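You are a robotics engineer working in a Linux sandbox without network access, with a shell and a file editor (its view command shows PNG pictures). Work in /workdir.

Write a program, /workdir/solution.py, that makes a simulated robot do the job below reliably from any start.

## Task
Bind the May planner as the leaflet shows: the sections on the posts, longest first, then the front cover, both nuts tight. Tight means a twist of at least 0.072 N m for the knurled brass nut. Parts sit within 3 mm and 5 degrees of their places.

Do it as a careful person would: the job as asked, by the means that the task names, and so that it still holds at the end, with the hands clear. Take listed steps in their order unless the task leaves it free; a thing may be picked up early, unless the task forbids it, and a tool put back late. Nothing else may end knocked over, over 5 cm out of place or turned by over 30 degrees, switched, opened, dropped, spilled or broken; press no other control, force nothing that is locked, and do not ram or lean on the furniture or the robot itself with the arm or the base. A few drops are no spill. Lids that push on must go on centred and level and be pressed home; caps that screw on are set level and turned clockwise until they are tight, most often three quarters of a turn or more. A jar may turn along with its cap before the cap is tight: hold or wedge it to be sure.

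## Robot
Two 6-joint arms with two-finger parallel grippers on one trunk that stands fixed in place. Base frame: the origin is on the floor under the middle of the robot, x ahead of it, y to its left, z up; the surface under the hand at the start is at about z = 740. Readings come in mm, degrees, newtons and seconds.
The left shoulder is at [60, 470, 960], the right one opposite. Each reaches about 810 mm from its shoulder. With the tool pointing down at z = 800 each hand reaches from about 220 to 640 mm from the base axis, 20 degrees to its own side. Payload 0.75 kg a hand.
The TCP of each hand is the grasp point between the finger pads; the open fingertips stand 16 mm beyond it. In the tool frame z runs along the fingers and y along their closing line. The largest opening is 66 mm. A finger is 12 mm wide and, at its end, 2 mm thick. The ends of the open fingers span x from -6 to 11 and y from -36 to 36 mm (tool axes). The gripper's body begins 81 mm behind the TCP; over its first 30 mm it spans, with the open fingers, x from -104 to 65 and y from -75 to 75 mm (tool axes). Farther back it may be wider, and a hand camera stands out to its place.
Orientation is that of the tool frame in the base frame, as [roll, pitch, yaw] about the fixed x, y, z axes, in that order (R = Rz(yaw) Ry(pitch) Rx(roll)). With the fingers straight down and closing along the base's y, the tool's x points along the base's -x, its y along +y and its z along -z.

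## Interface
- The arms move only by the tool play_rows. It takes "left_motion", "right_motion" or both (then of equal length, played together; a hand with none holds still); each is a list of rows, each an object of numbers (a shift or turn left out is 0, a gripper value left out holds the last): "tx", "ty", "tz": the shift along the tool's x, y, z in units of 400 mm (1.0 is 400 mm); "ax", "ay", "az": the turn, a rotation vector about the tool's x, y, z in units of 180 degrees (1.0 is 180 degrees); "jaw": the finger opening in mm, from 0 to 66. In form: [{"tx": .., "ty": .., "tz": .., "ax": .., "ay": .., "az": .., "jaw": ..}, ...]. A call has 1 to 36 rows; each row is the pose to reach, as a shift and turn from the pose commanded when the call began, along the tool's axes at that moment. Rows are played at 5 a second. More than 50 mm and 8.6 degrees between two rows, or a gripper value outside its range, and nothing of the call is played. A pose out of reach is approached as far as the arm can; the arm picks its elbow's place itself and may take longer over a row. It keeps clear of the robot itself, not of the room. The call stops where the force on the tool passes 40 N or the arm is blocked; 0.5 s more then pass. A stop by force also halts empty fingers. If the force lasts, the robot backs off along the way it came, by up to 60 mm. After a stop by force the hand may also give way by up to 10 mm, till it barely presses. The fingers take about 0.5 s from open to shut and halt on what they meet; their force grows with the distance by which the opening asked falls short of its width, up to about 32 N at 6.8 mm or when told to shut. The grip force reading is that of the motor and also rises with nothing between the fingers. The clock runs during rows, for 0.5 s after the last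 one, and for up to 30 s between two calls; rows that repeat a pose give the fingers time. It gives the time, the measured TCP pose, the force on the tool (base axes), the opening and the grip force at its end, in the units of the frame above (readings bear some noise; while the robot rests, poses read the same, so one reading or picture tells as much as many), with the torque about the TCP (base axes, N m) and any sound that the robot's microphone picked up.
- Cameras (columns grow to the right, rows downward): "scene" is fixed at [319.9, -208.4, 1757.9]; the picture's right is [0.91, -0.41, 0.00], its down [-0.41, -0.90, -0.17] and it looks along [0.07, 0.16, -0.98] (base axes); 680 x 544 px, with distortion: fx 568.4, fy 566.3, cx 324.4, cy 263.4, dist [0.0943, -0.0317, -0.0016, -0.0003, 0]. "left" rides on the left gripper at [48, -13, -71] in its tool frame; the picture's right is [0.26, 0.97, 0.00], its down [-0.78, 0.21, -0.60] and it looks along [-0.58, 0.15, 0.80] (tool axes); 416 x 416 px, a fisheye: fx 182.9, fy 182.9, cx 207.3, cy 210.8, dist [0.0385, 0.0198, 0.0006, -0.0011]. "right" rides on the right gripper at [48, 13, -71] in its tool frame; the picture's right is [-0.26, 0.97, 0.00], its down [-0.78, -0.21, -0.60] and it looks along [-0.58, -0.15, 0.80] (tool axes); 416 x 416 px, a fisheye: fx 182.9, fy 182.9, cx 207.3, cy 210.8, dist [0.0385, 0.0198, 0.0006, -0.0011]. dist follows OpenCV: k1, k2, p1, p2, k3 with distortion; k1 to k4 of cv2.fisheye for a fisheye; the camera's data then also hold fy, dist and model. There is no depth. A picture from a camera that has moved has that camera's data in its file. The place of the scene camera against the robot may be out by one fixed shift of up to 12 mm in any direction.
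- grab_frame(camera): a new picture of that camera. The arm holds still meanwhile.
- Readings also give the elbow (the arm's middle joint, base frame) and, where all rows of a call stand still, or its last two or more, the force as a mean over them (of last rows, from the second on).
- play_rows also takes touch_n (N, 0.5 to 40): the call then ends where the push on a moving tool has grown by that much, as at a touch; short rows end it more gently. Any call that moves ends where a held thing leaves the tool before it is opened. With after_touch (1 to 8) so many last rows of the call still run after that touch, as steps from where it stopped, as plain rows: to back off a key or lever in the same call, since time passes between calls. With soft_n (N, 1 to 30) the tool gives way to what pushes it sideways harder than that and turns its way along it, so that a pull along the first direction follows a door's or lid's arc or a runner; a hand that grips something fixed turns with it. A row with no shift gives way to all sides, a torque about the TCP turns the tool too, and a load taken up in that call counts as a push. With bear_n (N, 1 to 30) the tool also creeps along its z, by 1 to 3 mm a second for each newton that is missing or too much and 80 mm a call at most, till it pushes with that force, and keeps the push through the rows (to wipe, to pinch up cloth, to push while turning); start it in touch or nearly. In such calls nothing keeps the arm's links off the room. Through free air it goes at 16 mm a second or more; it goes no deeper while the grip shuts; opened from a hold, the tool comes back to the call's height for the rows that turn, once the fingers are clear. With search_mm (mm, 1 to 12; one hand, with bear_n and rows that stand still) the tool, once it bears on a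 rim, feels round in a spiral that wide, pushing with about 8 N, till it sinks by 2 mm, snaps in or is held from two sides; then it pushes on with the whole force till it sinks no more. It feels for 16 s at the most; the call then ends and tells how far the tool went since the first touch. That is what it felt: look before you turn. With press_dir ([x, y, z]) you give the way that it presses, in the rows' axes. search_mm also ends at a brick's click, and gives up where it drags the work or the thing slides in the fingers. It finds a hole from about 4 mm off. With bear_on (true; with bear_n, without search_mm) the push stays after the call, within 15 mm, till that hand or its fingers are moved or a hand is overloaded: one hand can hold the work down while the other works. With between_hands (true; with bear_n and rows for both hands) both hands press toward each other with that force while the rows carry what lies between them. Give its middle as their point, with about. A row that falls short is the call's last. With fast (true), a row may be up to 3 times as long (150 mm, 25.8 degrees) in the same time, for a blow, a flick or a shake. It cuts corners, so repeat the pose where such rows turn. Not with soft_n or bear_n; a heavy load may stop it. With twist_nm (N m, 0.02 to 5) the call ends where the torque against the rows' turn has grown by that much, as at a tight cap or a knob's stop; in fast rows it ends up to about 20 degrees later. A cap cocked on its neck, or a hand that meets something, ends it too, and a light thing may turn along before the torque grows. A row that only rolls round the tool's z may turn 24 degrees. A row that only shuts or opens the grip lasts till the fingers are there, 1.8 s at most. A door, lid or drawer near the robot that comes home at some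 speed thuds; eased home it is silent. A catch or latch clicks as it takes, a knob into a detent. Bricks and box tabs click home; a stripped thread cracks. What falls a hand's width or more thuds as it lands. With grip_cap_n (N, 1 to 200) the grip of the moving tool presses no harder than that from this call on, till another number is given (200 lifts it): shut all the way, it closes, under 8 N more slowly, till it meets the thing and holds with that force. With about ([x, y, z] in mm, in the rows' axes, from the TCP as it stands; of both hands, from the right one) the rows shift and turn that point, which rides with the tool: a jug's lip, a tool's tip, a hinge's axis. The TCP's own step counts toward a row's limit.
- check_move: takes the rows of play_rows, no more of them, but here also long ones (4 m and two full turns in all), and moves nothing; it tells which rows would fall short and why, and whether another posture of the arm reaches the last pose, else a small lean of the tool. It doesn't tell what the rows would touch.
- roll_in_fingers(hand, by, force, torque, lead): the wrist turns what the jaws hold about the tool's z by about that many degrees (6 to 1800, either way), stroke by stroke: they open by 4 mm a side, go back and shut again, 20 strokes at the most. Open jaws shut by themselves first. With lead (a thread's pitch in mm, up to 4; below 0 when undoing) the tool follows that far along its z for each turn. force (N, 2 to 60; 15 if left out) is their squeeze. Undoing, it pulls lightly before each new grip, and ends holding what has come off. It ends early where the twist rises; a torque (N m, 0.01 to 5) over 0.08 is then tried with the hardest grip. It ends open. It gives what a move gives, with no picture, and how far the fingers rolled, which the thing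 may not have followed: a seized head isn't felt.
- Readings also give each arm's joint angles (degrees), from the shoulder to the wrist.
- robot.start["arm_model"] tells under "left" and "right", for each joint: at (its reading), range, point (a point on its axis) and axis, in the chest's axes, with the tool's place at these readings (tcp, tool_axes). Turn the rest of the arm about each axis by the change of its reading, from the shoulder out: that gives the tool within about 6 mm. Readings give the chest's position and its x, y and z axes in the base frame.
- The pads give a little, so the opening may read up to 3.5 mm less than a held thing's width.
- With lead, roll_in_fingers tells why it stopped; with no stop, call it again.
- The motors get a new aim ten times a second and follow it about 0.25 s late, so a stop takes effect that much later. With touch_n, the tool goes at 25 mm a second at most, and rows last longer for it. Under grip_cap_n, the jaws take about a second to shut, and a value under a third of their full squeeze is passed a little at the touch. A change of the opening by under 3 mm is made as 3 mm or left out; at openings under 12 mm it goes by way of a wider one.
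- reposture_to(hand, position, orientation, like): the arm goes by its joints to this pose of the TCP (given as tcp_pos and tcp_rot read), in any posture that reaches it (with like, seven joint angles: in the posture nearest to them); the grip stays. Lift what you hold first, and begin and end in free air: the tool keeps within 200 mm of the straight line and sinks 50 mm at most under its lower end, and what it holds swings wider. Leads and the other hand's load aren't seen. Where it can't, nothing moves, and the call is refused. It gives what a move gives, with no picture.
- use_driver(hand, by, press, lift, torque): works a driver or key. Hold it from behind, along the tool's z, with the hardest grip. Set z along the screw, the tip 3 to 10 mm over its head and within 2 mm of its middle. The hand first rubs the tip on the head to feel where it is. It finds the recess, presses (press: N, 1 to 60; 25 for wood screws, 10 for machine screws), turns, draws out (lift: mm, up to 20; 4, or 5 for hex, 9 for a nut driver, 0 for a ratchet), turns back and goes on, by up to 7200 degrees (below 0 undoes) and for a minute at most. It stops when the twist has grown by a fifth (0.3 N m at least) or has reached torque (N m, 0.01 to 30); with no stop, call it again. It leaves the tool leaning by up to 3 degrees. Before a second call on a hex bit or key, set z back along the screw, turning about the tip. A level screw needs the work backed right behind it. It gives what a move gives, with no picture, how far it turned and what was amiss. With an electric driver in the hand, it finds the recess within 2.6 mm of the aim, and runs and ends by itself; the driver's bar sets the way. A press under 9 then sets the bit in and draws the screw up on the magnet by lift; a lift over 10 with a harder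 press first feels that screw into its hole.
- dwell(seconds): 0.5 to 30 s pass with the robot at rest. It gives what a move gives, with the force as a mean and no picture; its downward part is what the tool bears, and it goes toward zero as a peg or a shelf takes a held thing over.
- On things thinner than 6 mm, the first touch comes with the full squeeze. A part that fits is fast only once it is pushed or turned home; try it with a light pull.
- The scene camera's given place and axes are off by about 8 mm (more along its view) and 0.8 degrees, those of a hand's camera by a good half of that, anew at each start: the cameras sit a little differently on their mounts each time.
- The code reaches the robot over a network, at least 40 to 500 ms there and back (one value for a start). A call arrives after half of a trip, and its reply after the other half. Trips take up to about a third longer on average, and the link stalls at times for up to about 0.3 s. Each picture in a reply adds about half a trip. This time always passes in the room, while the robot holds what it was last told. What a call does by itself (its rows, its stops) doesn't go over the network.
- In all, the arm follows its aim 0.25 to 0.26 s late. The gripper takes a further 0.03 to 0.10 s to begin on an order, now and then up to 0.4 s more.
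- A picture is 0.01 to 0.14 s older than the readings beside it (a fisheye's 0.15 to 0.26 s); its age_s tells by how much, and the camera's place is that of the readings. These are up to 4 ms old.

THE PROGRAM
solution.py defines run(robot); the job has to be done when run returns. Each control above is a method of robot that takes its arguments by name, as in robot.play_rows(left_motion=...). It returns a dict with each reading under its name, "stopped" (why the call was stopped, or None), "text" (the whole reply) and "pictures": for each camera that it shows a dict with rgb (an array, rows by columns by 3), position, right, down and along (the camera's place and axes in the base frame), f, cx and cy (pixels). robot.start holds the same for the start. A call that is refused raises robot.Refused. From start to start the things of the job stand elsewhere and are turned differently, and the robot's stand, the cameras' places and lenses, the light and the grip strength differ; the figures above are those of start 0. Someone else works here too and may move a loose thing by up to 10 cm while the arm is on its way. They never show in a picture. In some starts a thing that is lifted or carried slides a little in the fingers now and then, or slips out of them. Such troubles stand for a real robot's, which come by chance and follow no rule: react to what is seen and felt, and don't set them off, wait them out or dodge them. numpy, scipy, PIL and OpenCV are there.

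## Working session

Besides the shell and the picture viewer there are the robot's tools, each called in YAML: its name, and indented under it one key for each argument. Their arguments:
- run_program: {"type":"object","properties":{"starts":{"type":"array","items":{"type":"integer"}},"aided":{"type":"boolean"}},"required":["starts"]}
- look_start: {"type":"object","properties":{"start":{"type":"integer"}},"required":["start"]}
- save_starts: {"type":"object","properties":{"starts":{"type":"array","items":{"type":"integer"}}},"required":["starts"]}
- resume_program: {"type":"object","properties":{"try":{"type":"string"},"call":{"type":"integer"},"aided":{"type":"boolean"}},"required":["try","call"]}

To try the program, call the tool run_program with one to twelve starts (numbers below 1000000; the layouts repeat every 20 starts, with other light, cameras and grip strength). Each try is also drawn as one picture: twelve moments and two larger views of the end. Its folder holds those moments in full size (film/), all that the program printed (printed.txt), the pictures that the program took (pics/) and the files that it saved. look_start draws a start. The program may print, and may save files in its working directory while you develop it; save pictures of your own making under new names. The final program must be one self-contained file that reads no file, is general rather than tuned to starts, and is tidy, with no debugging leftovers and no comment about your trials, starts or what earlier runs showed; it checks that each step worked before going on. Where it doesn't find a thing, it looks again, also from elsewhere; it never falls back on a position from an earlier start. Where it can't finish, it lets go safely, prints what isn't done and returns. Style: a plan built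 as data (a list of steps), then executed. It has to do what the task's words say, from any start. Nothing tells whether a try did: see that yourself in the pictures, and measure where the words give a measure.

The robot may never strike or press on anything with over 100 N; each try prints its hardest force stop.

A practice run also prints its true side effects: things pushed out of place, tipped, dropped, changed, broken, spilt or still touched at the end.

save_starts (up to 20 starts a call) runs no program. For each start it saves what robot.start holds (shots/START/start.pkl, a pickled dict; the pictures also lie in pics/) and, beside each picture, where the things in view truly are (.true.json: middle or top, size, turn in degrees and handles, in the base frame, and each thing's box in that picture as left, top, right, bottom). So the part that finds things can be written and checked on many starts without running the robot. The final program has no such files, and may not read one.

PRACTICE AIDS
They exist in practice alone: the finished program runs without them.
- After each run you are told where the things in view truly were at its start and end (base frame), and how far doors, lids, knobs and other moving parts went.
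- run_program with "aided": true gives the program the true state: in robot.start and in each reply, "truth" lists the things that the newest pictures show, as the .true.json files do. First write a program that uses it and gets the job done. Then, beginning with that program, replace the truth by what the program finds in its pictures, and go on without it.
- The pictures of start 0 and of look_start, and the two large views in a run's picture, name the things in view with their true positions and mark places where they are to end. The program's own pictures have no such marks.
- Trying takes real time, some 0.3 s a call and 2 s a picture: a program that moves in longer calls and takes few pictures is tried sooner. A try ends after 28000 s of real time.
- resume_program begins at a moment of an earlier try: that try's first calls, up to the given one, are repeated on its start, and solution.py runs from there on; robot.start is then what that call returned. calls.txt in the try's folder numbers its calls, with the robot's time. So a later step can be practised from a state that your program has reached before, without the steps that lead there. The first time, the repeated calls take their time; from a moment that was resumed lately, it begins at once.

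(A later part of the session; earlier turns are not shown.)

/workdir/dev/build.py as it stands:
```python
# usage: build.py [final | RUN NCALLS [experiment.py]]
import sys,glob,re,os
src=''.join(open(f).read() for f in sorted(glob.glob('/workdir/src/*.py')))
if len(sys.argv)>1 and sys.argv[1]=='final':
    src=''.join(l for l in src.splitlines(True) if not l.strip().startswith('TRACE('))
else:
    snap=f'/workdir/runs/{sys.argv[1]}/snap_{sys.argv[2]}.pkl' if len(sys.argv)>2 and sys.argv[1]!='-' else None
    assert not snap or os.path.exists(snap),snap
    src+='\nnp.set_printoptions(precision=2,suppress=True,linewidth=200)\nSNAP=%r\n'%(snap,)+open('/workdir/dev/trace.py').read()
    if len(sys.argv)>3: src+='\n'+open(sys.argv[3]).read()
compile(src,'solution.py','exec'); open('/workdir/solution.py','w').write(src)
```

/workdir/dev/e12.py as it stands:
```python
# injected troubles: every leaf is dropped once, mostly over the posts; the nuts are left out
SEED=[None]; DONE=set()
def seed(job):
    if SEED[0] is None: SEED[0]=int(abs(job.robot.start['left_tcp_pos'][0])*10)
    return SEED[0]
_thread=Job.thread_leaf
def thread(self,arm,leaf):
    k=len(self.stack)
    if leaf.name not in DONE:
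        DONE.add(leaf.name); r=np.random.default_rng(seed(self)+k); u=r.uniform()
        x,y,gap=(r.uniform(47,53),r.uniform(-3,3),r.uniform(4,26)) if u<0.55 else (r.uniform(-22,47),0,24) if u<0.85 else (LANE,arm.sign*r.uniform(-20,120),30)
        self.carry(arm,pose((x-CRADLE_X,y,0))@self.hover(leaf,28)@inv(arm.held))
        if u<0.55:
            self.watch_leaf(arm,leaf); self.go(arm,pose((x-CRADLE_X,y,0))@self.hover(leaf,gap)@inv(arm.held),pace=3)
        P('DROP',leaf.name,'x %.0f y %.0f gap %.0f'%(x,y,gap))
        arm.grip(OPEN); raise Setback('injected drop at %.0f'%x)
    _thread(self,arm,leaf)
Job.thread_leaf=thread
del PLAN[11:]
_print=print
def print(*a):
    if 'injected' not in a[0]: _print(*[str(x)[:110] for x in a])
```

run_program:
  starts: [0,2,20,37,32,5]

```text
start 0: the program crashed; ended at 0 s after 0 calls; force stops 0; side effects: none; picture: runs/026_start0/film.png
truly, at the start (base frame, mm): blue planner section middle [397.0, 230.0, 760.0], turned -90.0 degrees; purple planner section middle [313.0, -280.0, 760.0], turned -90.0 degrees; orange planner section middle [483.0, -280.0, 760.0], turned -90.0 degrees; yellow planner section middle [567.0, 230.0, 760.0], turned -90.0 degrees; green planner section middle [312.0, 230.0, 760.0], turned -90.0 degrees; red planner section middle [568.0, -280.0, 760.0], turned -90.0 degrees; pink planner section middle [398.0, -280.0, 760.0], turned -90.0 degrees; planner front cover middle [482.0, 230.0, 759.0], turned -90.0 degrees; knurled brass nut middle [380.0, 15.0, 755.0], turned 90.0 degrees; knurled brass nut middle [380.0, -65.0, 755.0], turned 90.0 degrees; binding board middle [440.0, -25.0, 752.0], turned -90.0 degrees; planner back board middle [490.0, -25.0,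 781.0], turned -90.0 degrees
truly, at the end (base frame, mm): blue planner section middle [397.0, 230.0, 760.0], turned -90.0 degrees; purple planner section middle [313.0, -280.0, 760.0], turned -90.0 degrees; orange planner section middle [483.0, -280.0, 760.0], turned -90.0 degrees; yellow planner section middle [567.0, 230.0, 760.0], turned -90.0 degrees; green planner section middle [312.0, 230.0, 760.0], turned -90.0 degrees; red planner section middle [568.0, -280.0, 760.0], turned -90.0 degrees; pink planner section middle [398.0, -280.0, 760.0], turned -90.0 degrees; planner front cover middle [482.0, 230.0, 759.0], turned -90.0 degrees; knurled brass nut middle [380.0, 15.0, 755.0], turned 90.0 degrees; knurled brass nut middle [380.0, -65.0, 755.0], turned 90.0 degrees; binding board middle [440.0, -25.0, 752.0], turned -90.0 degrees; planner back board middle [490.0, -25.0, 781.0], turned -90.0 degrees
Traceback (most recent call last):
  File "solution.py", line 1789, in run
    try: _run(rec); snap()
         ~~~~^^^^^
  File "solution.py", line 1680, in run
    TRACE("step", title)
    ~~~~~^^^^^^^^^^^^^^^
  File "solution.py", line 1727, in TRACE
    elif tag=='step': P(tag,*a); snap(); STATE['done']+=1
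                      ~^^^^^^^^
  File "solution.py", line 1698, in P
    print(f"[{STATE['calls']}/{STATE['pics']}]",*a,file=DBG); DBG.flush()
    ~~~~~^^^^^^^^^^^^^^^^^^^^^^^^^^^^^^^^^^^^^^^^^^^^^^^^^^^
TypeError: print() got an unexpected keyword argument 'file'

During handling of the above exception, another exception occurred:

Traceback (most recent call last):
  File "solution.py", line 1790, in run
    except Exception: P(traceback.format_exc()); print(traceback.format_exc()[-400:])
                      ~^^^^^^^^^^^^^^^^^^^^^^^^
  File "solution.py", line 1698, in P
    print(f"[{STATE['calls']}/{STATE['pics']}]",*a,file=DBG); DBG.flush()
    ~~~~~^^^^^^^^^^^^^^^^^^^^^^^^^^^^^^^^^^^^^^^^^^^^^^^^^^^
TypeError: print() got an unexpected keyword argument 'file'

start 2: the program crashed; ended at 0 s after 0 calls; force stops 0; side effects: none; picture: runs/026_start2/film.png
truly, at the start (base frame, mm): blue planner section middle [498.0, 230.0, 760.0], turned -90.0 degrees; purple planner section middle [413.0, -280.0, 760.0], turned -90.0 degrees; orange planner section middle [583.0, -280.0, 760.0], turned -90.0 degrees; yellow planner section middle [668.0, 230.0, 760.0], turned -90.0 degrees; green planner section middle [413.0, 230.0, 760.0], turned -90.0 degrees; red planner section middle [667.0, -280.0, 760.0], turned -90.0 degrees; pink planner section middle [497.0, -280.0, 760.0], turned -90.0 degrees; planner front cover middle [582.0, 230.0, 759.0], turned -90.0 degrees; knurled brass nut middle [480.0, 15.0, 755.0], turned 90.0 degrees; knurled brass nut middle [480.0, -65.0, 755.0], turned 90.0 degrees; binding board middle [540.0, -25.0, 752.0], turned -90.0 degrees; planner back board middle [590.0, -25.0, 781.0], turned -90.0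 degrees
truly, at the end (base frame, mm): blue planner section middle [498.0, 230.0, 760.0], turned -90.0 degrees; purple planner section middle [413.0, -280.0, 760.0], turned -90.0 degrees; orange planner section middle [583.0, -280.0, 760.0], turned -90.0 degrees; yellow planner section middle [668.0, 230.0, 760.0], turned -90.0 degrees; green planner section middle [413.0, 230.0, 760.0], turned -90.0 degrees; red planner section middle [667.0, -280.0, 760.0], turned -90.0 degrees; pink planner section middle [497.0, -280.0, 760.0], turned -90.0 degrees; planner front cover middle [582.0, 230.0, 759.0], turned -90.0 degrees; knurled brass nut middle [480.0, 15.0, 755.0], turned 90.0 degrees; knurled brass nut middle [480.0, -65.0, 755.0], turned 90.0 degrees; binding board middle [540.0, -25.0, 752.0], turned -90.0 degrees; planner back board middle [590.0, -25.0, 781.0], turned -90.0 degrees
Traceback (most recent call last):
  File "solution.py", line 1789, in run
    try: _run(rec); snap()
         ~~~~^^^^^
  File "solution.py", line 1680, in run
    TRACE("step", title)
    ~~~~~^^^^^^^^^^^^^^^
  File "solution.py", line 1727, in TRACE
    elif tag=='step': P(tag,*a); snap(); STATE['done']+=1
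                      ~^^^^^^^^
  File "solution.py", line 1698, in P
    print(f"[{STATE['calls']}/{STATE['pics']}]",*a,file=DBG); DBG.flush()
    ~~~~~^^^^^^^^^^^^^^^^^^^^^^^^^^^^^^^^^^^^^^^^^^^^^^^^^^^
TypeError: print() got an unexpected keyword argument 'file'

During handling of the above exception, another exception occurred:

Traceback (most recent call last):
  File "solution.py", line 1790, in run
    except Exception: P(traceback.format_exc()); print(traceback.format_exc()[-400:])
                      ~^^^^^^^^^^^^^^^^^^^^^^^^
  File "solution.py", line 1698, in P
    print(f"[{STATE['calls']}/{STATE['pics']}]",*a,file=DBG); DBG.flush()
    ~~~~~^^^^^^^^^^^^^^^^^^^^^^^^^^^^^^^^^^^^^^^^^^^^^^^^^^^
TypeError: print() got an unexpected keyword argument 'file'

start 20: the program crashed; ended at 0 s after 0 calls; force stops 0; side effects: none; picture: runs/026_start20/film.png
truly, at the start (base frame, mm): blue planner section middle [398.0, 230.0, 760.0], turned -90.0 degrees; purple planner section middle [313.0, -280.0, 760.0], turned -90.0 degrees; orange planner section middle [483.0, -280.0, 760.0], turned -90.0 degrees; yellow planner section middle [568.0, 230.0, 760.0], turned -90.0 degrees; green planner section middle [313.0, 230.0, 760.0], turned -90.0 degrees; red planner section middle [567.0, -280.0, 760.0], turned -90.0 degrees; pink planner section middle [397.0, -280.0, 760.0], turned -90.0 degrees; planner front cover middle [482.0, 230.0, 759.0], turned -90.0 degrees; knurled brass nut middle [380.0, 15.0, 755.0], turned 90.0 degrees; knurled brass nut middle [380.0, -65.0, 755.0], turned 90.0 degrees; binding board middle [440.0, -25.0, 752.0], turned -90.0 degrees; planner back board middle [490.0, -25.0, 781.0], turned -90.0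 degrees
truly, at the end (base frame, mm): blue planner section middle [398.0, 230.0, 760.0], turned -90.0 degrees; purple planner section middle [313.0, -280.0, 760.0], turned -90.0 degrees; orange planner section middle [483.0, -280.0, 760.0], turned -90.0 degrees; yellow planner section middle [568.0, 230.0, 760.0], turned -90.0 degrees; green planner section middle [313.0, 230.0, 760.0], turned -90.0 degrees; red planner section middle [567.0, -280.0, 760.0], turned -90.0 degrees; pink planner section middle [397.0, -280.0, 760.0], turned -90.0 degrees; planner front cover middle [482.0, 230.0, 759.0], turned -90.0 degrees; knurled brass nut middle [380.0, 15.0, 755.0], turned 90.0 degrees; knurled brass nut middle [380.0, -65.0, 755.0], turned 90.0 degrees; binding board middle [440.0, -25.0, 752.0], turned -90.0 degrees; planner back board middle [490.0, -25.0, 781.0], turned -90.0 degrees
Traceback (most recent call last):
  File "solution.py", line 1789, in run
    try: _run(rec); snap()
         ~~~~^^^^^
  File "solution.py", line 1680, in run
    TRACE("step", title)
    ~~~~~^^^^^^^^^^^^^^^
  File "solution.py", line 1727, in TRACE
    elif tag=='step': P(tag,*a); snap(); STATE['done']+=1
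                      ~^^^^^^^^
  File "solution.py", line 1698, in P
    print(f"[{STATE['calls']}/{STATE['pics']}]",*a,file=DBG); DBG.flush()
    ~~~~~^^^^^^^^^^^^^^^^^^^^^^^^^^^^^^^^^^^^^^^^^^^^^^^^^^^
TypeError: print() got an unexpected keyword argument 'file'

During handling of the above exception, another exception occurred:

Traceback (most recent call last):
  File "solution.py", line 1790, in run
    except Exception: P(traceback.format_exc()); print(traceback.format_exc()[-400:])
                      ~^^^^^^^^^^^^^^^^^^^^^^^^
  File "solution.py", line 1698, in P
    print(f"[{STATE['calls']}/{STATE['pics']}]",*a,file=DBG); DBG.flush()
    ~~~~~^^^^^^^^^^^^^^^^^^^^^^^^^^^^^^^^^^^^^^^^^^^^^^^^^^^
TypeError: print() got an unexpected keyword argument 'file'

start 37: the program crashed; ended at 0 s after 0 calls; force stops 0; side effects: none; picture: runs/026_start37/film.png
truly, at the start (base frame, mm): blue planner section middle [397.0, 180.0, 760.0], turned -90.0 degrees; purple planner section middle [313.0, -330.0, 760.0], turned -90.0 degrees; orange planner section middle [483.0, -330.0, 760.0], turned -90.0 degrees; yellow planner section middle [567.0, 180.0, 760.0], turned -90.0 degrees; green planner section middle [312.0, 180.0, 760.0], turned -90.0 degrees; red planner section middle [568.0, -330.0, 760.0], turned -90.0 degrees; pink planner section middle [398.0, -330.0, 760.0], turned -90.0 degrees; planner front cover middle [482.0, 180.0, 759.0], turned -90.0 degrees; knurled brass nut middle [380.0, -35.0, 755.0], turned 90.0 degrees; knurled brass nut middle [380.0, -115.0, 755.0], turned 90.0 degrees; binding board middle [440.0, -75.0, 752.0], turned -90.0 degrees; planner back board middle [490.0, -75.0, 781.0], turned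 -90.0 degrees
truly, at the end (base frame, mm): blue planner section middle [397.0, 180.0, 760.0], turned -90.0 degrees; purple planner section middle [313.0, -330.0, 760.0], turned -90.0 degrees; orange planner section middle [483.0, -330.0, 760.0], turned -90.0 degrees; yellow planner section middle [567.0, 180.0, 760.0], turned -90.0 degrees; green planner section middle [312.0, 180.0, 760.0], turned -90.0 degrees; red planner section middle [568.0, -330.0, 760.0], turned -90.0 degrees; pink planner section middle [398.0, -330.0, 760.0], turned -90.0 degrees; planner front cover middle [482.0, 180.0, 759.0], turned -90.0 degrees; knurled brass nut middle [380.0, -35.0, 755.0], turned 90.0 degrees; knurled brass nut middle [380.0, -115.0, 755.0], turned 90.0 degrees; binding board middle [440.0, -75.0, 752.0], turned -90.0 degrees; planner back board middle [490.0, -75.0, 781.0], turned -90.0 degrees
Traceback (most recent call last):
  File "solution.py", line 1789, in run
    try: _run(rec); snap()
         ~~~~^^^^^
  File "solution.py", line 1680, in run
    TRACE("step", title)
    ~~~~~^^^^^^^^^^^^^^^
  File "solution.py", line 1727, in TRACE
    elif tag=='step': P(tag,*a); snap(); STATE['done']+=1
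                      ~^^^^^^^^
  File "solution.py", line 1698, in P
    print(f"[{STATE['calls']}/{STATE['pics']}]",*a,file=DBG); DBG.flush()
    ~~~~~^^^^^^^^^^^^^^^^^^^^^^^^^^^^^^^^^^^^^^^^^^^^^^^^^^^
TypeError: print() got an unexpected keyword argument 'file'

During handling of the above exception, another exception occurred:

Traceback (most recent call last):
  File "solution.py", line 1790, in run
    except Exception: P(traceback.format_exc()); print(traceback.format_exc()[-400:])
                      ~^^^^^^^^^^^^^^^^^^^^^^^^
  File "solution.py", line 1698, in P
    print(f"[{STATE['calls']}/{STATE['pics']}]",*a,file=DBG); DBG.flush()
    ~~~~~^^^^^^^^^^^^^^^^^^^^^^^^^^^^^^^^^^^^^^^^^^^^^^^^^^^
TypeError: print() got an unexpected keyword argument 'file'

start 32: the program crashed; ended at 0 s after 0 calls; force stops 0; side effects: none; picture: runs/026_start32/film.png
truly, at the start (base frame, mm): blue planner section middle [398.0, 230.0, 760.0], turned -90.0 degrees; purple planner section middle [313.0, -280.0, 760.0], turned -90.0 degrees; orange planner section middle [483.0, -280.0, 760.0], turned -90.0 degrees; yellow planner section middle [568.0, 230.0, 760.0], turned -90.0 degrees; green planner section middle [313.0, 230.0, 760.0], turned -90.0 degrees; red planner section middle [568.0, -280.0, 760.0], turned -90.0 degrees; pink planner section middle [397.0, -280.0, 760.0], turned -90.0 degrees; planner front cover middle [482.0, 230.0, 759.0], turned -90.0 degrees; knurled brass nut middle [388.0, 91.0, 755.0], turned 75.0 degrees; knurled brass nut middle [380.0, -65.0, 755.0], turned 90.0 degrees; binding board middle [440.0, -25.0, 752.0], turned -90.0 degrees; planner back board middle [490.0, -25.0, 781.0], turned -90.0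 degrees
truly, at the end (base frame, mm): blue planner section middle [398.0, 230.0, 760.0], turned -90.0 degrees; purple planner section middle [313.0, -280.0, 760.0], turned -90.0 degrees; orange planner section middle [483.0, -280.0, 760.0], turned -90.0 degrees; yellow planner section middle [568.0, 230.0, 760.0], turned -90.0 degrees; green planner section middle [313.0, 230.0, 760.0], turned -90.0 degrees; red planner section middle [568.0, -280.0, 760.0], turned -90.0 degrees; pink planner section middle [397.0, -280.0, 760.0], turned -90.0 degrees; planner front cover middle [482.0, 230.0, 759.0], turned -90.0 degrees; knurled brass nut middle [388.0, 91.0, 755.0], turned 75.0 degrees; knurled brass nut middle [380.0, -65.0, 755.0], turned 90.0 degrees; binding board middle [440.0, -25.0, 752.0], turned -90.0 degrees; planner back board middle [490.0, -25.0, 781.0], turned -90.0 degrees
Traceback (most recent call last):
  File "solution.py", line 1789, in run
    try: _run(rec); snap()
         ~~~~^^^^^
  File "solution.py", line 1680, in run
    TRACE("step", title)
    ~~~~~^^^^^^^^^^^^^^^
  File "solution.py", line 1727, in TRACE
    elif tag=='step': P(tag,*a); snap(); STATE['done']+=1
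                      ~^^^^^^^^
  File "solution.py", line 1698, in P
    print(f"[{STATE['calls']}/{STATE['pics']}]",*a,file=DBG); DBG.flush()
    ~~~~~^^^^^^^^^^^^^^^^^^^^^^^^^^^^^^^^^^^^^^^^^^^^^^^^^^^
TypeError: print() got an unexpected keyword argument 'file'

During handling of the above exception, another exception occurred:

Traceback (most recent call last):
  File "solution.py", line 1790, in run
    except Exception: P(traceback.format_exc()); print(traceback.format_exc()[-400:])
                      ~^^^^^^^^^^^^^^^^^^^^^^^^
  File "solution.py", line 1698, in P
    print(f"[{STATE['calls']}/{STATE['pics']}]",*a,file=DBG); DBG.flush()
    ~~~~~^^^^^^^^^^^^^^^^^^^^^^^^^^^^^^^^^^^^^^^^^^^^^^^^^^^
TypeError: print() got an unexpected keyword argument 'file'

start 5: the program crashed; ended at 0 s after 0 calls; force stops 0; side effects: none; picture: runs/026_start5/film.png
truly, at the start (base frame, mm): blue planner section middle [498.0, 230.0, 760.0], turned -90.0 degrees; purple planner section middle [413.0, -280.0, 760.0], turned -90.0 degrees; orange planner section middle [583.0, -280.0, 760.0], turned -90.0 degrees; yellow planner section middle [668.0, 230.0, 760.0], turned -90.0 degrees; green planner section middle [413.0, 230.0, 760.0], turned -90.0 degrees; red planner section middle [668.0, -280.0, 760.0], turned -90.0 degrees; pink planner section middle [498.0, -280.0, 760.0], turned -90.0 degrees; planner front cover middle [582.0, 230.0, 759.0], turned -90.0 degrees; knurled brass nut middle [480.0, 15.0, 755.0], turned 90.0 degrees; knurled brass nut middle [494.0, -59.0, 755.0], turned 49.0 degrees; binding board middle [540.0, -25.0, 752.0], turned -90.0 degrees; planner back board middle [590.0, -25.0, 781.0], turned -90.0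 degrees
truly, at the end (base frame, mm): blue planner section middle [498.0, 230.0, 760.0], turned -90.0 degrees; purple planner section middle [413.0, -280.0, 760.0], turned -90.0 degrees; orange planner section middle [583.0, -280.0, 760.0], turned -90.0 degrees; yellow planner section middle [668.0, 230.0, 760.0], turned -90.0 degrees; green planner section middle [413.0, 230.0, 760.0], turned -90.0 degrees; red planner section middle [668.0, -280.0, 760.0], turned -90.0 degrees; pink planner section middle [498.0, -280.0, 760.0], turned -90.0 degrees; planner front cover middle [582.0, 230.0, 759.0], turned -90.0 degrees; knurled brass nut middle [480.0, 15.0, 755.0], turned 90.0 degrees; knurled brass nut middle [494.0, -59.0, 755.0], turned 49.0 degrees; binding board middle [540.0, -25.0, 752.0], turned -90.0 degrees; planner back board middle [590.0, -25.0, 781.0], turned -90.0 degrees
Traceback (most recent call last):
  File "solution.py", line 1789, in run
    try: _run(rec); snap()
         ~~~~^^^^^
  File "solution.py", line 1680, in run
    TRACE("step", title)
    ~~~~~^^^^^^^^^^^^^^^
  File "solution.py", line 1727, in TRACE
    elif tag=='step': P(tag,*a); snap(); STATE['done']+=1
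                      ~^^^^^^^^
  File "solution.py", line 1698, in P
    print(f"[{STATE['calls']}/{STATE['pics']}]",*a,file=DBG); DBG.flush()
    ~~~~~^^^^^^^^^^^^^^^^^^^^^^^^^^^^^^^^^^^^^^^^^^^^^^^^^^^
TypeError: print() got an unexpected keyword argument 'file'

During handling of the above exception, another exception occurred:

Traceback (most recent call last):
  File "solution.py", line 1790, in run
    except Exception: P(traceback.format_exc()); print(traceback.format_exc()[-400:])
                      ~^^^^^^^^^^^^^^^^^^^^^^^^
  File "solution.py", line 1698, in P
    print(f"[{STATE['calls']}/{STATE['pics']}]",*a,file=DBG); DBG.flush()
    ~~~~~^^^^^^^^^^^^^^^^^^^^^^^^^^^^^^^^^^^^^^^^^^^^^^^^^^^
TypeError: print() got an unexpected keyword argument 'file'
```

```bash
cd /workdir && python - <<'EOF'
s=open('dev/e12.py').read()
s=s[:s.index('_print=print')]+'''_print=print
def print(*a,**k):
    if k: _print(*a,**k)
    elif 'injected' not in a[0]: _print(*[str(x)[:110] for x in a])
'''
open('dev/e12.py','w').write(s)
EOF
cat > dev/smoke.py <<'EOF'
# plays /workdir/solution.py against the first N replies of an old log
import sys,os,pickle,cv2,runpy
os.makedirs('/tmp/smoke',exist_ok=True); os.chdir('/tmp/smoke')
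L=pickle.load(open('/workdir/runs/'+(sys.argv[2] if len(sys.argv)>2 else '025_start8')+'/log.pkl','rb'))[:int(sys.argv[1]) if len(sys.argv)>1 else 48]
for n,kw,r in L:
    for p in r['pictures'].values(): p['rgb']=cv2.imdecode(p['rgb'],1)
class R:
    class Refused(Exception): pass
    start=L.pop(0)[2]
    def __getattr__(s,name):
        def call(**kw):
            if not L: print('smoke ok'); raise SystemExit
            n,_,r=L.pop(0)
            if n!=name: print('smoke diverged, left',len(L)); raise SystemExit
            return r
        return call
runpy.run_path('/workdir/solution.py')['run'](R())
EOF
python dev/build.py - - dev/e12.py && python dev/smoke.py 50; tail -3 /tmp/smoke/dbg.txt
```

```text
smoke ok
[46/14]   low [-1.6  0.5 -0.3] yaw -0.40 push 1.0 lag 0.0
[46/14] short -0.27660013481638224 [-41.52 352.53  14.69  -0.26  -0.01  -0.04]
[47/14] grip 54.2 [  -0.3  -53.2   10.   117.3 -117.6   18.6]
```

run_program:
  starts: [0,2,20,37,32,5]

```text
start 0: the program ran to its end; ended at 2021 s after 986 calls; force stops 0; side effects: none; picture: runs/027_start0/film.png
truly, at the start (base frame, mm): blue planner section middle [397.0, 230.0, 760.0], turned -90.0 degrees; purple planner section middle [313.0, -280.0, 760.0], turned -90.0 degrees; orange planner section middle [483.0, -280.0, 760.0], turned -90.0 degrees; yellow planner section middle [567.0, 230.0, 760.0], turned -90.0 degrees; green planner section middle [312.0, 230.0, 760.0], turned -90.0 degrees; red planner section middle [568.0, -280.0, 760.0], turned -90.0 degrees; pink planner section middle [398.0, -280.0, 760.0], turned -90.0 degrees; planner front cover middle [482.0, 230.0, 759.0], turned -90.0 degrees; knurled brass nut middle [380.0, 15.0, 755.0], turned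 90.0 degrees; knurled brass nut middle [380.0, -65.0, 755.0], turned 90.0 degrees; binding board middle [440.0, -25.0, 752.0], turned -90.0 degrees; planner back board middle [490.0, -25.0, 781.0], turned -90.0 degrees
truly, at the end (base frame, mm): blue planner section middle [448.0, -38.0, 766.0], turned -90.0 degrees; purple planner section middle [448.0, -32.0, 770.0], turned -90.0 degrees; orange planner section middle [449.0, -25.0, 774.0], turned -90.0 degrees; yellow planner section middle [449.0, -19.0, 778.0], turned -90.0 degrees; green planner section middle [449.0, -13.0, 782.0], turned -90.0 degrees; red planner section middle [393.0, -9.0, 759.0], turned -89.0 degrees; pink planner section middle [449.0, -1.0, 786.0], turned -90.0 degrees; planner front cover middle [453.0, 6.0, 799.0], turned -90.0 degrees; knurled brass nut middle [304.0, -1.0, 755.0], turned 93.0 degrees; knurled brass nut middle [307.0, -81.0, 755.0], turned 96.0 degrees; planner back board middle [448.0, -40.0, 781.0], turned -90.0 degrees; binding board middle [398.0, -40.0, 752.0], turned -90.0 degrees
Trying to put the purple section on the posts: something is in the fingers' way beside the purple section
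Trying to put the yellow section on the posts: something is in the fingers' way beside the yellow section
Trying to put the yellow section on the posts: stopped in row 6 (right hand): the held thing left the tool; th
Trying to put the yellow section on the posts: stopped in row 5 (right hand): the held thing left the tool; th
Trying to put the pink section on the posts: stopped in row 5 (right hand): the held thing left the tool; the 
Trying to put the pink section on the posts: stopped in row 6 (right hand): the held thing left the tool; the 
Trying to put the front cover on the posts: something is in the fingers' way beside the front cover
Trying to put the front cover on the posts: something is in the fingers' way beside the front cover
Trying to put the front cover on the posts: something is in the fingers' way beside the front cover
Trying to put the front cover on the posts: something is in the fingers' way beside the front cover
Trying to put the front cover on the posts: something is in the fingers' way beside the front cover
Not done: put the front cover on the posts

start 2: the program ran to its end; ended at 1577 s after 747 calls; force stops 0; side effects: none; picture: runs/027_start2/film.png
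truly, at the start (base frame, mm): blue planner section middle [498.0, 230.0, 760.0], turned -90.0 degrees; purple planner section middle [413.0, -280.0, 760.0], turned -90.0 degrees; orange planner section middle [583.0, -280.0, 760.0], turned -90.0 degrees; yellow planner section middle [668.0, 230.0, 760.0], turned -90.0 degrees; green planner section middle [413.0, 230.0, 760.0], turned -90.0 degrees; red planner section middle [667.0, -280.0, 760.0], turned -90.0 degrees; pink planner section middle [497.0, -280.0, 760.0], turned -90.0 degrees; planner front cover middle [582.0, 230.0, 759.0], turned -90.0 degrees; knurled brass nut middle [480.0, 15.0, 755.0], turned 90.0 degrees; knurled brass nut middle [480.0, -65.0, 755.0], turned 90.0 degrees; binding board middle [540.0, -25.0, 752.0], turned -90.0 degrees; planner back board middle [590.0, -25.0, 781.0], turned -90.0 degrees
truly, at the end (base frame, mm): blue planner section middle [453.0, -37.0, 766.0], turned -89.0 degrees; purple planner section middle [453.0, -31.0, 770.0], turned -90.0 degrees; orange planner section middle [452.0, -25.0, 774.0], turned -90.0 degrees; yellow planner section middle [452.0, -19.0, 778.0], turned -90.0 degrees; green planner section middle [453.0, -13.0, 782.0], turned -90.0 degrees; red planner section middle [452.0, -7.0, 786.0], turned -90.0 degrees; pink planner section middle [452.0, -1.0, 790.0], turned -90.0 degrees; planner front cover middle [452.0, 4.0, 793.0], turned -90.0 degrees; knurled brass nut middle [315.0, -2.0, 755.0], turned 80.0 degrees; knurled brass nut middle [319.0, -81.0, 755.0], turned 81.0 degrees; planner back board middle [452.0, -39.0, 781.0], turned -90.0 degrees; binding board middle [403.0, -40.0, 752.0], turned -90.0 degrees
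Trying to put the orange section on the posts: something is in the fingers' way beside the orange section
Trying to put the front cover on the posts: something is in the fingers' way beside the front cover
The planner is bound.

start 20: the program ran to its end; ended at 672 s after 332 calls; force stops 0; side effects: none; picture: runs/027_start20/film.png
truly, at the start (base frame, mm): blue planner section middle [398.0, 230.0, 760.0], turned -90.0 degrees; purple planner section middle [313.0, -280.0, 760.0], turned -90.0 degrees; orange planner section middle [483.0, -280.0, 760.0], turned -90.0 degrees; yellow planner section middle [568.0, 230.0, 760.0], turned -90.0 degrees; green planner section middle [313.0, 230.0, 760.0], turned -90.0 degrees; red planner section middle [567.0, -280.0, 760.0], turned -90.0 degrees; pink planner section middle [397.0, -280.0, 760.0], turned -90.0 degrees; planner front cover middle [482.0, 230.0, 759.0], turned -90.0 degrees; knurled brass nut middle [380.0, 15.0, 755.0], turned 90.0 degrees; knurled brass nut middle [380.0, -65.0, 755.0], turned 90.0 degrees; binding board middle [440.0, -25.0, 752.0], turned -90.0 degrees; planner back board middle [490.0, -25.0, 781.0], turned -90.0 degrees
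truly, at the end (base frame, mm): blue planner section middle [446.0, -40.0, 766.0], turned -90.0 degrees; purple planner section middle [452.0, -40.0, 788.0], turned -66.0 degrees; orange planner section middle [437.0, -297.0, 760.0], turned -90.0 degrees; yellow planner section middle [525.0, 213.0, 760.0], turned -90.0 degrees; green planner section middle [271.0, 215.0, 760.0], turned -90.0 degrees; red planner section middle [522.0, -297.0, 760.0], turned -90.0 degrees; pink planner section middle [352.0, -296.0, 760.0], turned -90.0 degrees; planner front cover middle [440.0, 213.0, 759.0], turned -90.0 degrees; knurled brass nut middle [336.0, -1.0, 755.0], turned 90.0 degrees; knurled brass nut middle [335.0, -81.0, 755.0], turned 90.0 degrees; planner back board middle [445.0, -42.0, 781.0], turned -90.0 degrees; binding board middle [396.0, -41.0, 752.0], turned -90.0 degrees
Trying to put the purple section on the posts: the fingers missed the purple section
Trying to put the purple section on the posts: the fingers missed the purple section
Trying to put the purple section on the posts: the purple section isn't to be seen
Trying to put the purple section on the posts: the purple section isn't to be seen
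Trying to put the purple section on the posts: the purple section isn't to be seen
Not done: put the purple section on the posts; put the orange section on the posts; put the yellow section on the posts;

start 37: the program ran to its end; ended at 1880 s after 991 calls; force stops 0; side effects: none; picture: runs/027_start37/film.png
truly, at the start (base frame, mm): blue planner section middle [397.0, 180.0, 760.0], turned -90.0 degrees; purple planner section middle [313.0, -330.0, 760.0], turned -90.0 degrees; orange planner section middle [483.0, -330.0, 760.0], turned -90.0 degrees; yellow planner section middle [567.0, 180.0, 760.0], turned -90.0 degrees; green planner section middle [312.0, 180.0, 760.0], turned -90.0 degrees; red planner section middle [568.0, -330.0, 760.0], turned -90.0 degrees; pink planner section middle [398.0, -330.0, 760.0], turned -90.0 degrees; planner front cover middle [482.0, 180.0, 759.0], turned -90.0 degrees; knurled brass nut middle [380.0, -35.0, 755.0], turned 90.0 degrees; knurled brass nut middle [380.0, -115.0, 755.0], turned 90.0 degrees; binding board middle [440.0, -75.0, 752.0], turned -90.0 degrees; planner back board middle [490.0, -75.0, 781.0], turned -90.0 degrees
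truly, at the end (base frame, mm): blue planner section middle [449.0, -39.0, 766.0], turned -91.0 degrees; purple planner section middle [449.0, -33.0, 770.0], turned -91.0 degrees; orange planner section middle [449.0, -28.0, 774.0], turned -91.0 degrees; yellow planner section middle [449.0, -22.0, 778.0], turned -91.0 degrees; green planner section middle [449.0, -15.0, 782.0], turned -91.0 degrees; red planner section middle [449.0, -10.0, 786.0], turned -91.0 degrees; pink planner section middle [449.0, -4.0, 790.0], turned -91.0 degrees; planner front cover middle [448.0, 0.0, 799.0], turned -91.0 degrees; knurled brass nut middle [315.0, 3.0, 755.0], turned 85.0 degrees; knurled brass nut middle [314.0, -79.0, 755.0], turned 84.0 degrees; planner back board middle [449.0, -41.0, 781.0], turned -91.0 degrees; ink pad block middle [560.0, 672.0, 752.0], turned -90.0 degrees; binding board middle [399.0, -40.0, 752.0], turned -91.0 degrees
Trying to put the purple section on the posts: something is in the fingers' way beside the purple section
Trying to put the green section on the posts: something is in the fingers' way beside the green section
Trying to put the front cover on the posts: the front cover isn't to be seen
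Trying to put the front cover on the posts: the front cover isn't to be seen
Trying to put the front cover on the posts: the front cover isn't to be seen
Trying to put the front cover on the posts: the front cover isn't to be seen
Trying to put the front cover on the posts: the front cover isn't to be seen
Not done: put the front cover on the posts

start 32: the program ran to its end; ended at 1508 s after 829 calls; force stops 0; side effects: none; picture: runs/027_start32/film.png
truly, at the start (base frame, mm): blue planner section middle [398.0, 230.0, 760.0], turned -90.0 degrees; purple planner section middle [313.0, -280.0, 760.0], turned -90.0 degrees; orange planner section middle [483.0, -280.0, 760.0], turned -90.0 degrees; yellow planner section middle [568.0, 230.0, 760.0], turned -90.0 degrees; green planner section middle [313.0, 230.0, 760.0], turned -90.0 degrees; red planner section middle [568.0, -280.0, 760.0], turned -90.0 degrees; pink planner section middle [397.0, -280.0, 760.0], turned -90.0 degrees; planner front cover middle [482.0, 230.0, 759.0], turned -90.0 degrees; knurled brass nut middle [388.0, 91.0, 755.0], turned 75.0 degrees; knurled brass nut middle [380.0, -65.0, 755.0], turned 90.0 degrees; binding board middle [440.0, -25.0, 752.0], turned -90.0 degrees; planner back board middle [490.0, -25.0, 781.0], turned -90.0 degrees
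truly, at the end (base frame, mm): blue planner section middle [451.0, -37.0, 766.0], turned -90.0 degrees; purple planner section middle [451.0, -31.0, 770.0], turned -90.0 degrees; orange planner section middle [450.0, -26.0, 774.0], turned -90.0 degrees; yellow planner section middle [450.0, -20.0, 778.0], turned -90.0 degrees; green planner section middle [450.0, -14.0, 782.0], turned -90.0 degrees; red planner section middle [451.0, -8.0, 786.0], turned -90.0 degrees; pink planner section middle [451.0, -1.0, 790.0], turned -90.0 degrees; planner front cover middle [451.0, 5.0, 793.0], turned -90.0 degrees; knurled brass nut middle [321.0, 79.0, 755.0], turned 77.0 degrees; knurled brass nut middle [312.0, -81.0, 755.0], turned 98.0 degrees; planner back board middle [451.0, -39.0, 781.0], turned -90.0 degrees; binding board middle [401.0, -40.0, 752.0], turned -90.0 degrees
Trying to put the front cover on the posts: the front cover isn't to be seen
The planner is bound.

start 5: the program ran to its end; ended at 2076 s after 1066 calls; force stops 0; side effects: none; picture: runs/027_start5/film.png
truly, at the start (base frame, mm): blue planner section middle [498.0, 230.0, 760.0], turned -90.0 degrees; purple planner section middle [413.0, -280.0, 760.0], turned -90.0 degrees; orange planner section middle [583.0, -280.0, 760.0], turned -90.0 degrees; yellow planner section middle [668.0, 230.0, 760.0], turned -90.0 degrees; green planner section middle [413.0, 230.0, 760.0], turned -90.0 degrees; red planner section middle [668.0, -280.0, 760.0], turned -90.0 degrees; pink planner section middle [498.0, -280.0, 760.0], turned -90.0 degrees; planner front cover middle [582.0, 230.0, 759.0], turned -90.0 degrees; knurled brass nut middle [480.0, 15.0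, 755.0], turned 90.0 degrees; knurled brass nut middle [494.0, -59.0, 755.0], turned 49.0 degrees; binding board middle [540.0, -25.0, 752.0], turned -90.0 degrees; planner back board middle [590.0, -25.0, 781.0], turned -90.0 degrees
truly, at the end (base frame, mm): blue planner section middle [456.0, -37.0, 766.0], turned -89.0 degrees; purple planner section middle [456.0, -31.0, 770.0], turned -89.0 degrees; orange planner section middle [455.0, -24.0, 774.0], turned -89.0 degrees; yellow planner section middle [456.0, -18.0, 778.0], turned -89.0 degrees; green planner section middle [455.0, -12.0, 782.0], turned -89.0 degrees; red planner section middle [455.0, -6.0, 786.0], turned -89.0 degrees; pink planner section middle [454.0, -1.0, 790.0], turned -89.0 degrees; planner front cover middle [454.0, 5.0, 793.0], turned -89.0 degrees; knurled brass nut middle [310.0, -4.0, 755.0], turned 73.0 degrees; knurled brass nut middle [320.0, -79.0, 755.0], turned 71.0 degrees; planner back board middle [456.0, -39.0, 781.0], turned -89.0 degrees; binding board middle [406.0, -40.0, 752.0], turned -89.0 degrees
Trying to put the blue section on the posts: row 9 steps farther than a row can; nothing moved
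Trying to put the blue section on the posts: stopped in row 7 (right hand): the held thing left the tool; the 
Trying to put the blue section on the posts: the blue section won't come away from the stack
Trying to put the yellow section on the posts: stopped in row 8 (right hand): the held thing left the tool; th
Trying to put the yellow section on the posts: something is in the fingers' way beside the yellow section
Trying to put the yellow section on the posts: stopped in row 2 (right hand): the held thing left the tool; th
Trying to put the yellow section on the posts: the yellow section jams on the posts
Trying to put the green section on the posts: something is in the fingers' way beside the green section
Trying to put the green section on the posts: stopped in row 3 (right hand): the held thing left the tool; the
Trying to put the front cover on the posts: stopped in row 19 (left hand): the held thing left the tool; the c
The planner is bound.
```

```bash
cd /workdir && for s in 0 20 37; do echo == $s; grep -E "DROP|fallen|short|grip|SETBACK" runs/027_start$s/dbg.txt | awk 'BEGIN{p=0} /DROP/{p=1} p' | grep -v injected | uniq -w 14 | sed -e 's/ section//; s/  */ /g; s/\(short [-0-9]*\.[0-9]\)[0-9]*.*/\1/; s/\(grip [0-9.]*\).*/\1/; s/stopped in row.*/slip/; s/\[[0-9]*\//[/' | cut -c1-80 | tr '\n' ';' | sed 's/;\(\[[0-9]*\] DROP\)/\n\1/g'; echo; done
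```

```text
== 0
[14] DROP blue x 46 y 0 gap 24;[17] fallen 180/181 0.27 [43. 41. 37.] [ 0. -37. 0.] blue;[26] short 5.4;[26] grip 54.0;[34] short 0.0;[34] grip 54.2
[35] DROP purple x 53 y 1 gap 24;[38] fallen 104/170 0.56 [47. 38. 44.] [ -6. -34. -2.] None;[45] short 6.2;[45] SETBACK something is in the fingers' way beside the purple;[50] short 4.8;[50] grip 54.6;[58] short -1.7;[58] grip 54.2
[58] DROP orange x -1 y 0 gap 24;[63] fallen 184/184 0.29 [-6. 51. 14.] [ 0. -22. 0.] orange;[70] short 2.4;[70] grip 54.2;[78] short 0.3;[78] grip 54.2
[78] DROP yellow x -7 y 0 gap 24;[81] fallen 177/177 0.23 [-7. 38. 12.] [ -0. -17. -0.] yellow;[88] short 14.9;[88] SETBACK something is in the fingers' way beside the yellow;[93] short 2.9;[93] grip 54.5;[93] SETBACK slip;[98] short 3.0;[98] grip 54.5;[99] SETBACK slip;[102] fallen 170/173 0.17 [51. 35. 32.] [-0. 0. 0.] yellow;[104] short 0.2;[104] grip 54.7;[112] short -0.4;[112] grip 54.0
[113] DROP green x 49 y -1 gap 8;[116] fallen 159/163 0.14 [48. 33. 48.] [ 0. -27. 0.] green;[118] short -2.2;[118] grip 54.2;[125] short 0.2;[125] grip 54.0
[125] DROP red x 11 y 0 gap 24;[128] fallen 103/103 0.13 [ 5. 53. 23.] [ -0. -46. 0.] red;[135] short 2.6;[135] grip 54.0;[143] short -0.1;[143] grip 54.2
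[144] DROP pink x 52 y -2 gap 17;[147] fallen 139/142 0.15 [50. 37. 43.] [-0. 0. -0.] pink;[149] short -2.4;[149] grip 54.6;[149] SETBACK slip;[152] fallen 100/100 0.23 [-2. 38. 20.] [ -1. -36. 0.] pink;[159] short 3.8;[159] grip 54.0;[159] SETBACK slip;[164] short 2.6;[164] grip 54.0;[172] short 0.3;[172] grip 54.0
[173] DROP front cover x 53 y 2 gap 11;[176] fallen 136/147 0.20 [55. 45. 52.] [ -1. -19. -0.] front cover;[178] short 6.0;[178] SETBACK something is in the fingers' way beside the front cover;[181] fallen 134/147 0.24 [55. 45. 51.] [ -1. -19. -0.] front cover;[183] short 5.7;[183] SETBACK something is in the fingers' way beside the front cover;[186] fallen 135/147 0.24 [55. 45. 53.] [ -0. -13. -0.] front cover;[188] short 5.7;[188] SETBACK something is in the fingers' way beside the front cover;[191] fallen 132/147 0.23 [55. 45. 51.] [ 0. -21. 0.] front cover;[193] short 6.1;[193] SETBACK something is in the fingers' way beside the front cover;[196] fallen 135/147 0.22 [55. 45. 51.] [ -1. -19. -0.] front cover;[198] short 5.5;[198] SETBACK something is in the fingers' way beside the front cover;
== 20
[14] DROP blue x -35 y 6 gap 30;[21] short 4.1;[21] grip 54.2;[30] short -0.6;[30] grip 54.2
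[31] DROP purple x 52 y -0 gap 21;[35] fallen 97/143 0.25 [43. 34. 46.] [ -1. -33. -1.] purple;[37] short -0.1;[37] SETBACK the fingers missed the purple;[40] fallen 139/163 0.23 [52. 34. 45.] [ 3. -18. -1.] None;[41] fallen 141/146 0.23 [43. 35. 48.] [ 3. -19. -0.] purple;[43] short -0.4;[43] SETBACK the fingers missed the purple;[52] fallen 131/194 0.20 [50. 35. 21.] [ 1. -0. 0.] None;[59] SETBACK the purple isn't to be seen;[66] fallen 129/193 0.22 [50. 35. 21.] [0. 0. 0.] None;[73] SETBACK the purple isn't to be seen;[80] fallen 129/194 0.26 [50. 35. 21.] [0. 0. 0.] None;[87] SETBACK the purple isn't to be seen;
== 37
[15] DROP blue x 49 y -2 gap 21;[18] fallen 190/197 0.27 [40. 33. 39.] [ 1. -37. 1.] blue;[27] short 4.0;[27] grip 53.9;[36] short -0.4;[36] grip 54.2
[36] DROP purple x 16 y 0 gap 24;[39] fallen 127/195 0.26 [ 9. 34. 19.] [ 0. -28. -0.] purple;[46] short 12.3;[46] SETBACK something is in the fingers' way beside the purple;[51] short 2.4;[51] grip 54.5;[59] short 0.0;[59] grip 54.2
[60] DROP orange x 48 y -0 gap 11;[63] fallen 179/185 0.21 [44. 41. 44.] [ 1. -32. -0.] orange;[65] short -0.3;[65] grip 54.2;[73] short 0.0;[73] grip 54.2
[74] DROP yellow x 48 y -0 gap 7;[77] fallen 130/175 0.29 [36. 35. 33.] [ 0. -1. -2.] yellow;[81] short 1.4;[81] grip 54.2;[95] short -0.3;[95] grip 54.2
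[95] DROP green x 3 y 0 gap 24;[98] fallen 110/111 0.17 [-1. 37. 20.] [ -0. -36. 0.] green;[105] short 11.7;[105] SETBACK something is in the fingers' way beside the green;[110] short 2.4;[110] grip 54.5;[121] short -0.4;[121] grip 54.2
[122] DROP red x 49 y -2 gap 7;[125] fallen 125/156 0.27 [34. 39. 41.] [ 0. -3. -2.] red;[127] short 0.2;[127] grip 54.2;[135] short 0.1;[135] grip 54.2
[136] DROP pink x 47 y 2 gap 7;[139] fallen 141/147 0.28 [40. 45. 53.] [ 2. -17. 2.] pink;[141] short 0.2;[141] grip 53.9;[149] short 0.2;[149] grip 54.2
[150] DROP front cover x 50 y -2 gap 9;[153] fallen 126/148 0.13 [48. 40. 53.] [ 0. -12. -0.] None;[157] fallen 114/146 0.27 [50. 40. 51.] [-0. -5. -0.] None;[164] SETBACK the front cover isn't to be seen;[167] fallen 124/147 0.13 [49. 41. 53.] [ 0. -12. 0.] None;[171] fallen 110/146 0.26 [50. 40. 51.] [-0. -5. -0.] None;[178] SETBACK the front cover isn't to be seen;[181] fallen 127/147 0.16 [49. 40. 52.] [ 1. -17. 0.] None;[185] fallen 112/146 0.27 [50. 40. 50.] [-0. -5. -0.] None;[192] SETBACK the front cover isn't to be seen;[195] fallen 127/148 0.14 [48. 40. 53.] [ 0. -13. -0.] None;[199] fallen 111/146 0.26 [50. 40. 51.] [-0. -6. -0.] None;[200] fallen 47/72 0.30 [50. 11. 56.] [ 1. -9. 0.] None;[206] SETBACK the front cover isn't to be seen;[209] fallen 126/147 0.14 [49. 40. 53.] [ 1. -14. 0.] None;[213] fallen 111/146 0.26 [50. 40. 50.] [-0. -5. -0.] None;[214] fallen 47/73 0.30 [50. 12. 56.] [ 1. -9. 0.] None;[220] SETBACK the front cover isn't to be seen;
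```

```bash
cd /workdir && for s in 2 32 5; do echo == $s; grep -E "DROP|fallen|short|grip|SETBACK" runs/027_start$s/dbg.txt | awk 'BEGIN{p=0} /DROP/{p=1} p' | grep -v injected | uniq -w 14 | sed -e 's/ section//; s/  */ /g; s/\(short [-0-9]*\.[0-9]\)[0-9]*.*/\1/; s/\(grip [0-9.]*\).*/\1/; s/stopped in row.*/slip/; s/\[[0-9]*\//[/' | cut -c1-80 | tr '\n' ';' | sed 's/;\(\[[0-9]*\] DROP\)/\n\1/g'; echo; done
```

```text
== 2
[17] DROP blue x 51 y 1 gap 12;[20] fallen 112/120 0.31 [51. 35. 42.] [ 0. -51. -0.] blue;[31] short 4.6;[31] grip 53.9;[38] short -0.1;[38] grip 54.2
[38] DROP purple x -35 y -70 gap 30;[43] short 4.6;[43] grip 53.9;[50] short -2.1;[50] grip 54.2
[50] DROP orange x -2 y 0 gap 24;[53] fallen 185/185 0.24 [-7. 39. 13.] [ 0. -16. 1.] orange;[60] short 13.7;[60] SETBACK something is in the fingers' way beside the orange;[65] short 2.3;[65] grip 54.5;[75] short -0.6;[75] grip 54.2
[75] DROP yellow x 40 y 0 gap 24;[78] fallen 116/176 0.16 [37. 33. 33.] [ 1. -1. 1.] yellow;[80] short 0.2;[80] grip 54.2;[88] short 0.2;[88] grip 54.2
[89] DROP green x 49 y -0 gap 12;[92] fallen 156/166 0.16 [46. 32. 49.] [ 1. -27. 0.] green;[94] short -0.0;[94] grip 54.2;[101] short -0.5;[101] grip 54.2
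[102] DROP red x 50 y 2 gap 7;[105] fallen 152/156 0.11 [48. 39. 51.] [ 0. -23. 0.] red;[107] short -0.5;[107] grip 54.2;[114] short 0.3;[114] grip 54.2
[115] DROP pink x 48 y -2 gap 17;[118] fallen 135/147 0.23 [46. 37. 52.] [ 1. -18. 0.] pink;[120] short 0.0;[120] grip 54.2;[128] short -1.3;[128] grip 54.2
[128] DROP front cover x -16 y 0 gap 24;[131] fallen 142/150 0.17 [-14. 46. 5.] [1. 1. 0.] front cover;[138] short 14.0;[138] SETBACK something is in the fingers' way beside the front cover;[143] short 3.2;[143] grip 54.5;
== 32
[15] DROP blue x 51 y -0 gap 10;[18] fallen 111/119 0.26 [52. 36. 43.] [ 1. -49. -1.] blue;[23] fallen 205/205 0.19 [-8. 34. 15.] [ 0. -17. -0.] blue;[32] short 2.1;[32] grip 54.2;[39] short -0.6;[39] grip 54.1
[40] DROP purple x 49 y 2 gap 18;[43] fallen 182/188 0.43 [42. 40. 44.] [ 2. -37. -0.] purple;[50] short 3.9;[50] grip 54.1;[57] short -0.8;[57] grip 54.2
[57] DROP orange x 19 y 0 gap 24;[60] fallen 113/118 0.24 [12. 28. 23.] [ 0. -39. -0.] orange;[69] short 2.5;[69] grip 54.1;[78] short 0.1;[78] grip 54.1
[79] DROP yellow x 52 y -1 gap 14;[82] fallen 170/177 0.21 [47. 32. 49.] [ 1. -33. 0.] yellow;[84] short -3.0;[84] grip 54.2;[91] short -0.3;[91] grip 54.1
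[92] DROP green x 50 y -3 gap 7;[95] fallen 159/166 0.21 [46. 31. 50.] [ 0. -27. -0.] green;[97] short -0.0;[97] grip 54.1;[104] short -0.3;[104] grip 54.2
[104] DROP red x -11 y 0 gap 24;[107] fallen 138/158 0.26 [-13. 30. 12.] [-0. -7. -1.] red;[116] short 2.5;[116] grip 54.2;[124] short -0.5;[124] grip 54.1
[125] DROP pink x 47 y -1 gap 5;[128] fallen 135/146 0.37 [44. 39. 55.] [ 1. -19. 0.] pink;[130] short 0.0;[130] grip 54.1;[140] short -1.1;[140] grip 54.2
[141] DROP front cover x 48 y 2 gap 7;[144] fallen 111/147 0.18 [47. 43. 52.] [ -0. -15. -0.] None;[148] fallen 120/145 0.22 [48. 43. 53.] [ 0. -11. 0.] None;[149] fallen 52/71 0.24 [48. 12. 52.] [ -0. -11. 0.] None;[155] SETBACK the front cover isn't to be seen;[158] fallen 112/147 0.14 [47. 43. 53.] [ -0. -12. 0.] None;[162] fallen 121/146 0.23 [48. 43. 53.] [ -0. -11. 0.] None;[163] fallen 46/48 0.27 [48. 41. 53.] [ -1. -14. 0.] front cover;[165] short -3.3;[165] grip 54.1;
== 5
[17] DROP blue x 51 y 2 gap 17;[20] fallen 199/205 0.15 [50. 35. 20.] [ 0. -1. 0.] blue;[24] short 0.0;[24] grip 54.5;[25] SETBACK row 9 steps farther than a row can; nothing moved;[25] SETBACK a place is out of the arm's reach;[27] fallen 196/200 0.14 [51. 39. 22.] [ 0. -1. -1.] blue;[29] short -1.9;[29] grip 54.5;[29] SETBACK slip;[32] fallen 145/207 0.29 [-2. 51. 13.] [ -1. -12. -2.] blue;[37] fallen 202/208 0.16 [-19. 47. 9.] [0. 1. 8.] blue;[42] fallen 207/208 0.16 [-25. 57. 9.] [0. 1. 7.] blue;[46] SETBACK the blue won't come away from the stack;[53] short 0.1;[53] grip 54.5;[62] short -0.2;[62] grip 54.2
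[62] DROP purple x 43 y 0 gap 24;[65] fallen 155/195 0.21 [33. 41. 26.] [-1. -4. -2.] purple;[69] short 1.5;[69] grip 54.2;[79] short 0.3;[79] grip 54.2
[79] DROP orange x 43 y 0 gap 24;[82] fallen 121/181 0.14 [28. 39. 29.] [ 1. 1. -1.] orange;[86] short 2.2;[86] grip 54.1;[95] short -0.5;[95] grip 54.5
[96] DROP yellow x 51 y -1 gap 5;[99] fallen 165/177 0.29 [47. 36. 47.] [ -1. -34. 0.] yellow;[103] short 0.3;[103] grip 53.9;[104] SETBACK slip;[107] fallen 178/178 0.14 [-19. 38. 6.] [1. 1. 2.] yellow;[114] short 13.8;[114] SETBACK something is in the fingers' way beside the yellow;[119] short 3.2;[119] grip 54.5;[121] SETBACK slip;[124] fallen 175/177 0.21 [50. 36. 41.] [ 1. -15. -0.] yellow;[126] short 0.2;[126] grip 54.3;[131] SETBACK the yellow jams on the posts;[134] fallen 174/175 0.19 [49. 36. 33.] [ 0. -1. -0.] yellow;[138] short -0.7;[138] grip 54.8;[148] short 0.1;[148] grip 54.2
[148] DROP green x -4 y 0 gap 24;[151] fallen 132/134 0.20 [-4. 35. 17.] [ -1. -31. 0.] green;[158] short 14.3;[158] SETBACK something is in the fingers' way beside the green;[163] short 2.8;[163] grip 54.5;[163] SETBACK slip;[168] short 2.5;[168] grip 54.5;[176] short 0.2;[176] grip 54.1
[176] DROP red x -35 y -7 gap 30;[183] short 2.8;[183] grip 54.1;[190] short -0.1;[190] grip 54.1
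[190] DROP pink x 45 y 0 gap 24;[193] fallen 145/147 0.18 [48. 41. 52.] [ 0. -18. -0.] pink;[197] short -1.4;[197] grip 54.1;[204] short -0.6;[204] grip 54.1;[204] SETBACK slip;[207] fallen 150/150 0.13 [-29. 44. 4.] [ 1. 1. -1.] front cover;[214] short 3.5;[214] grip 54.1;
```

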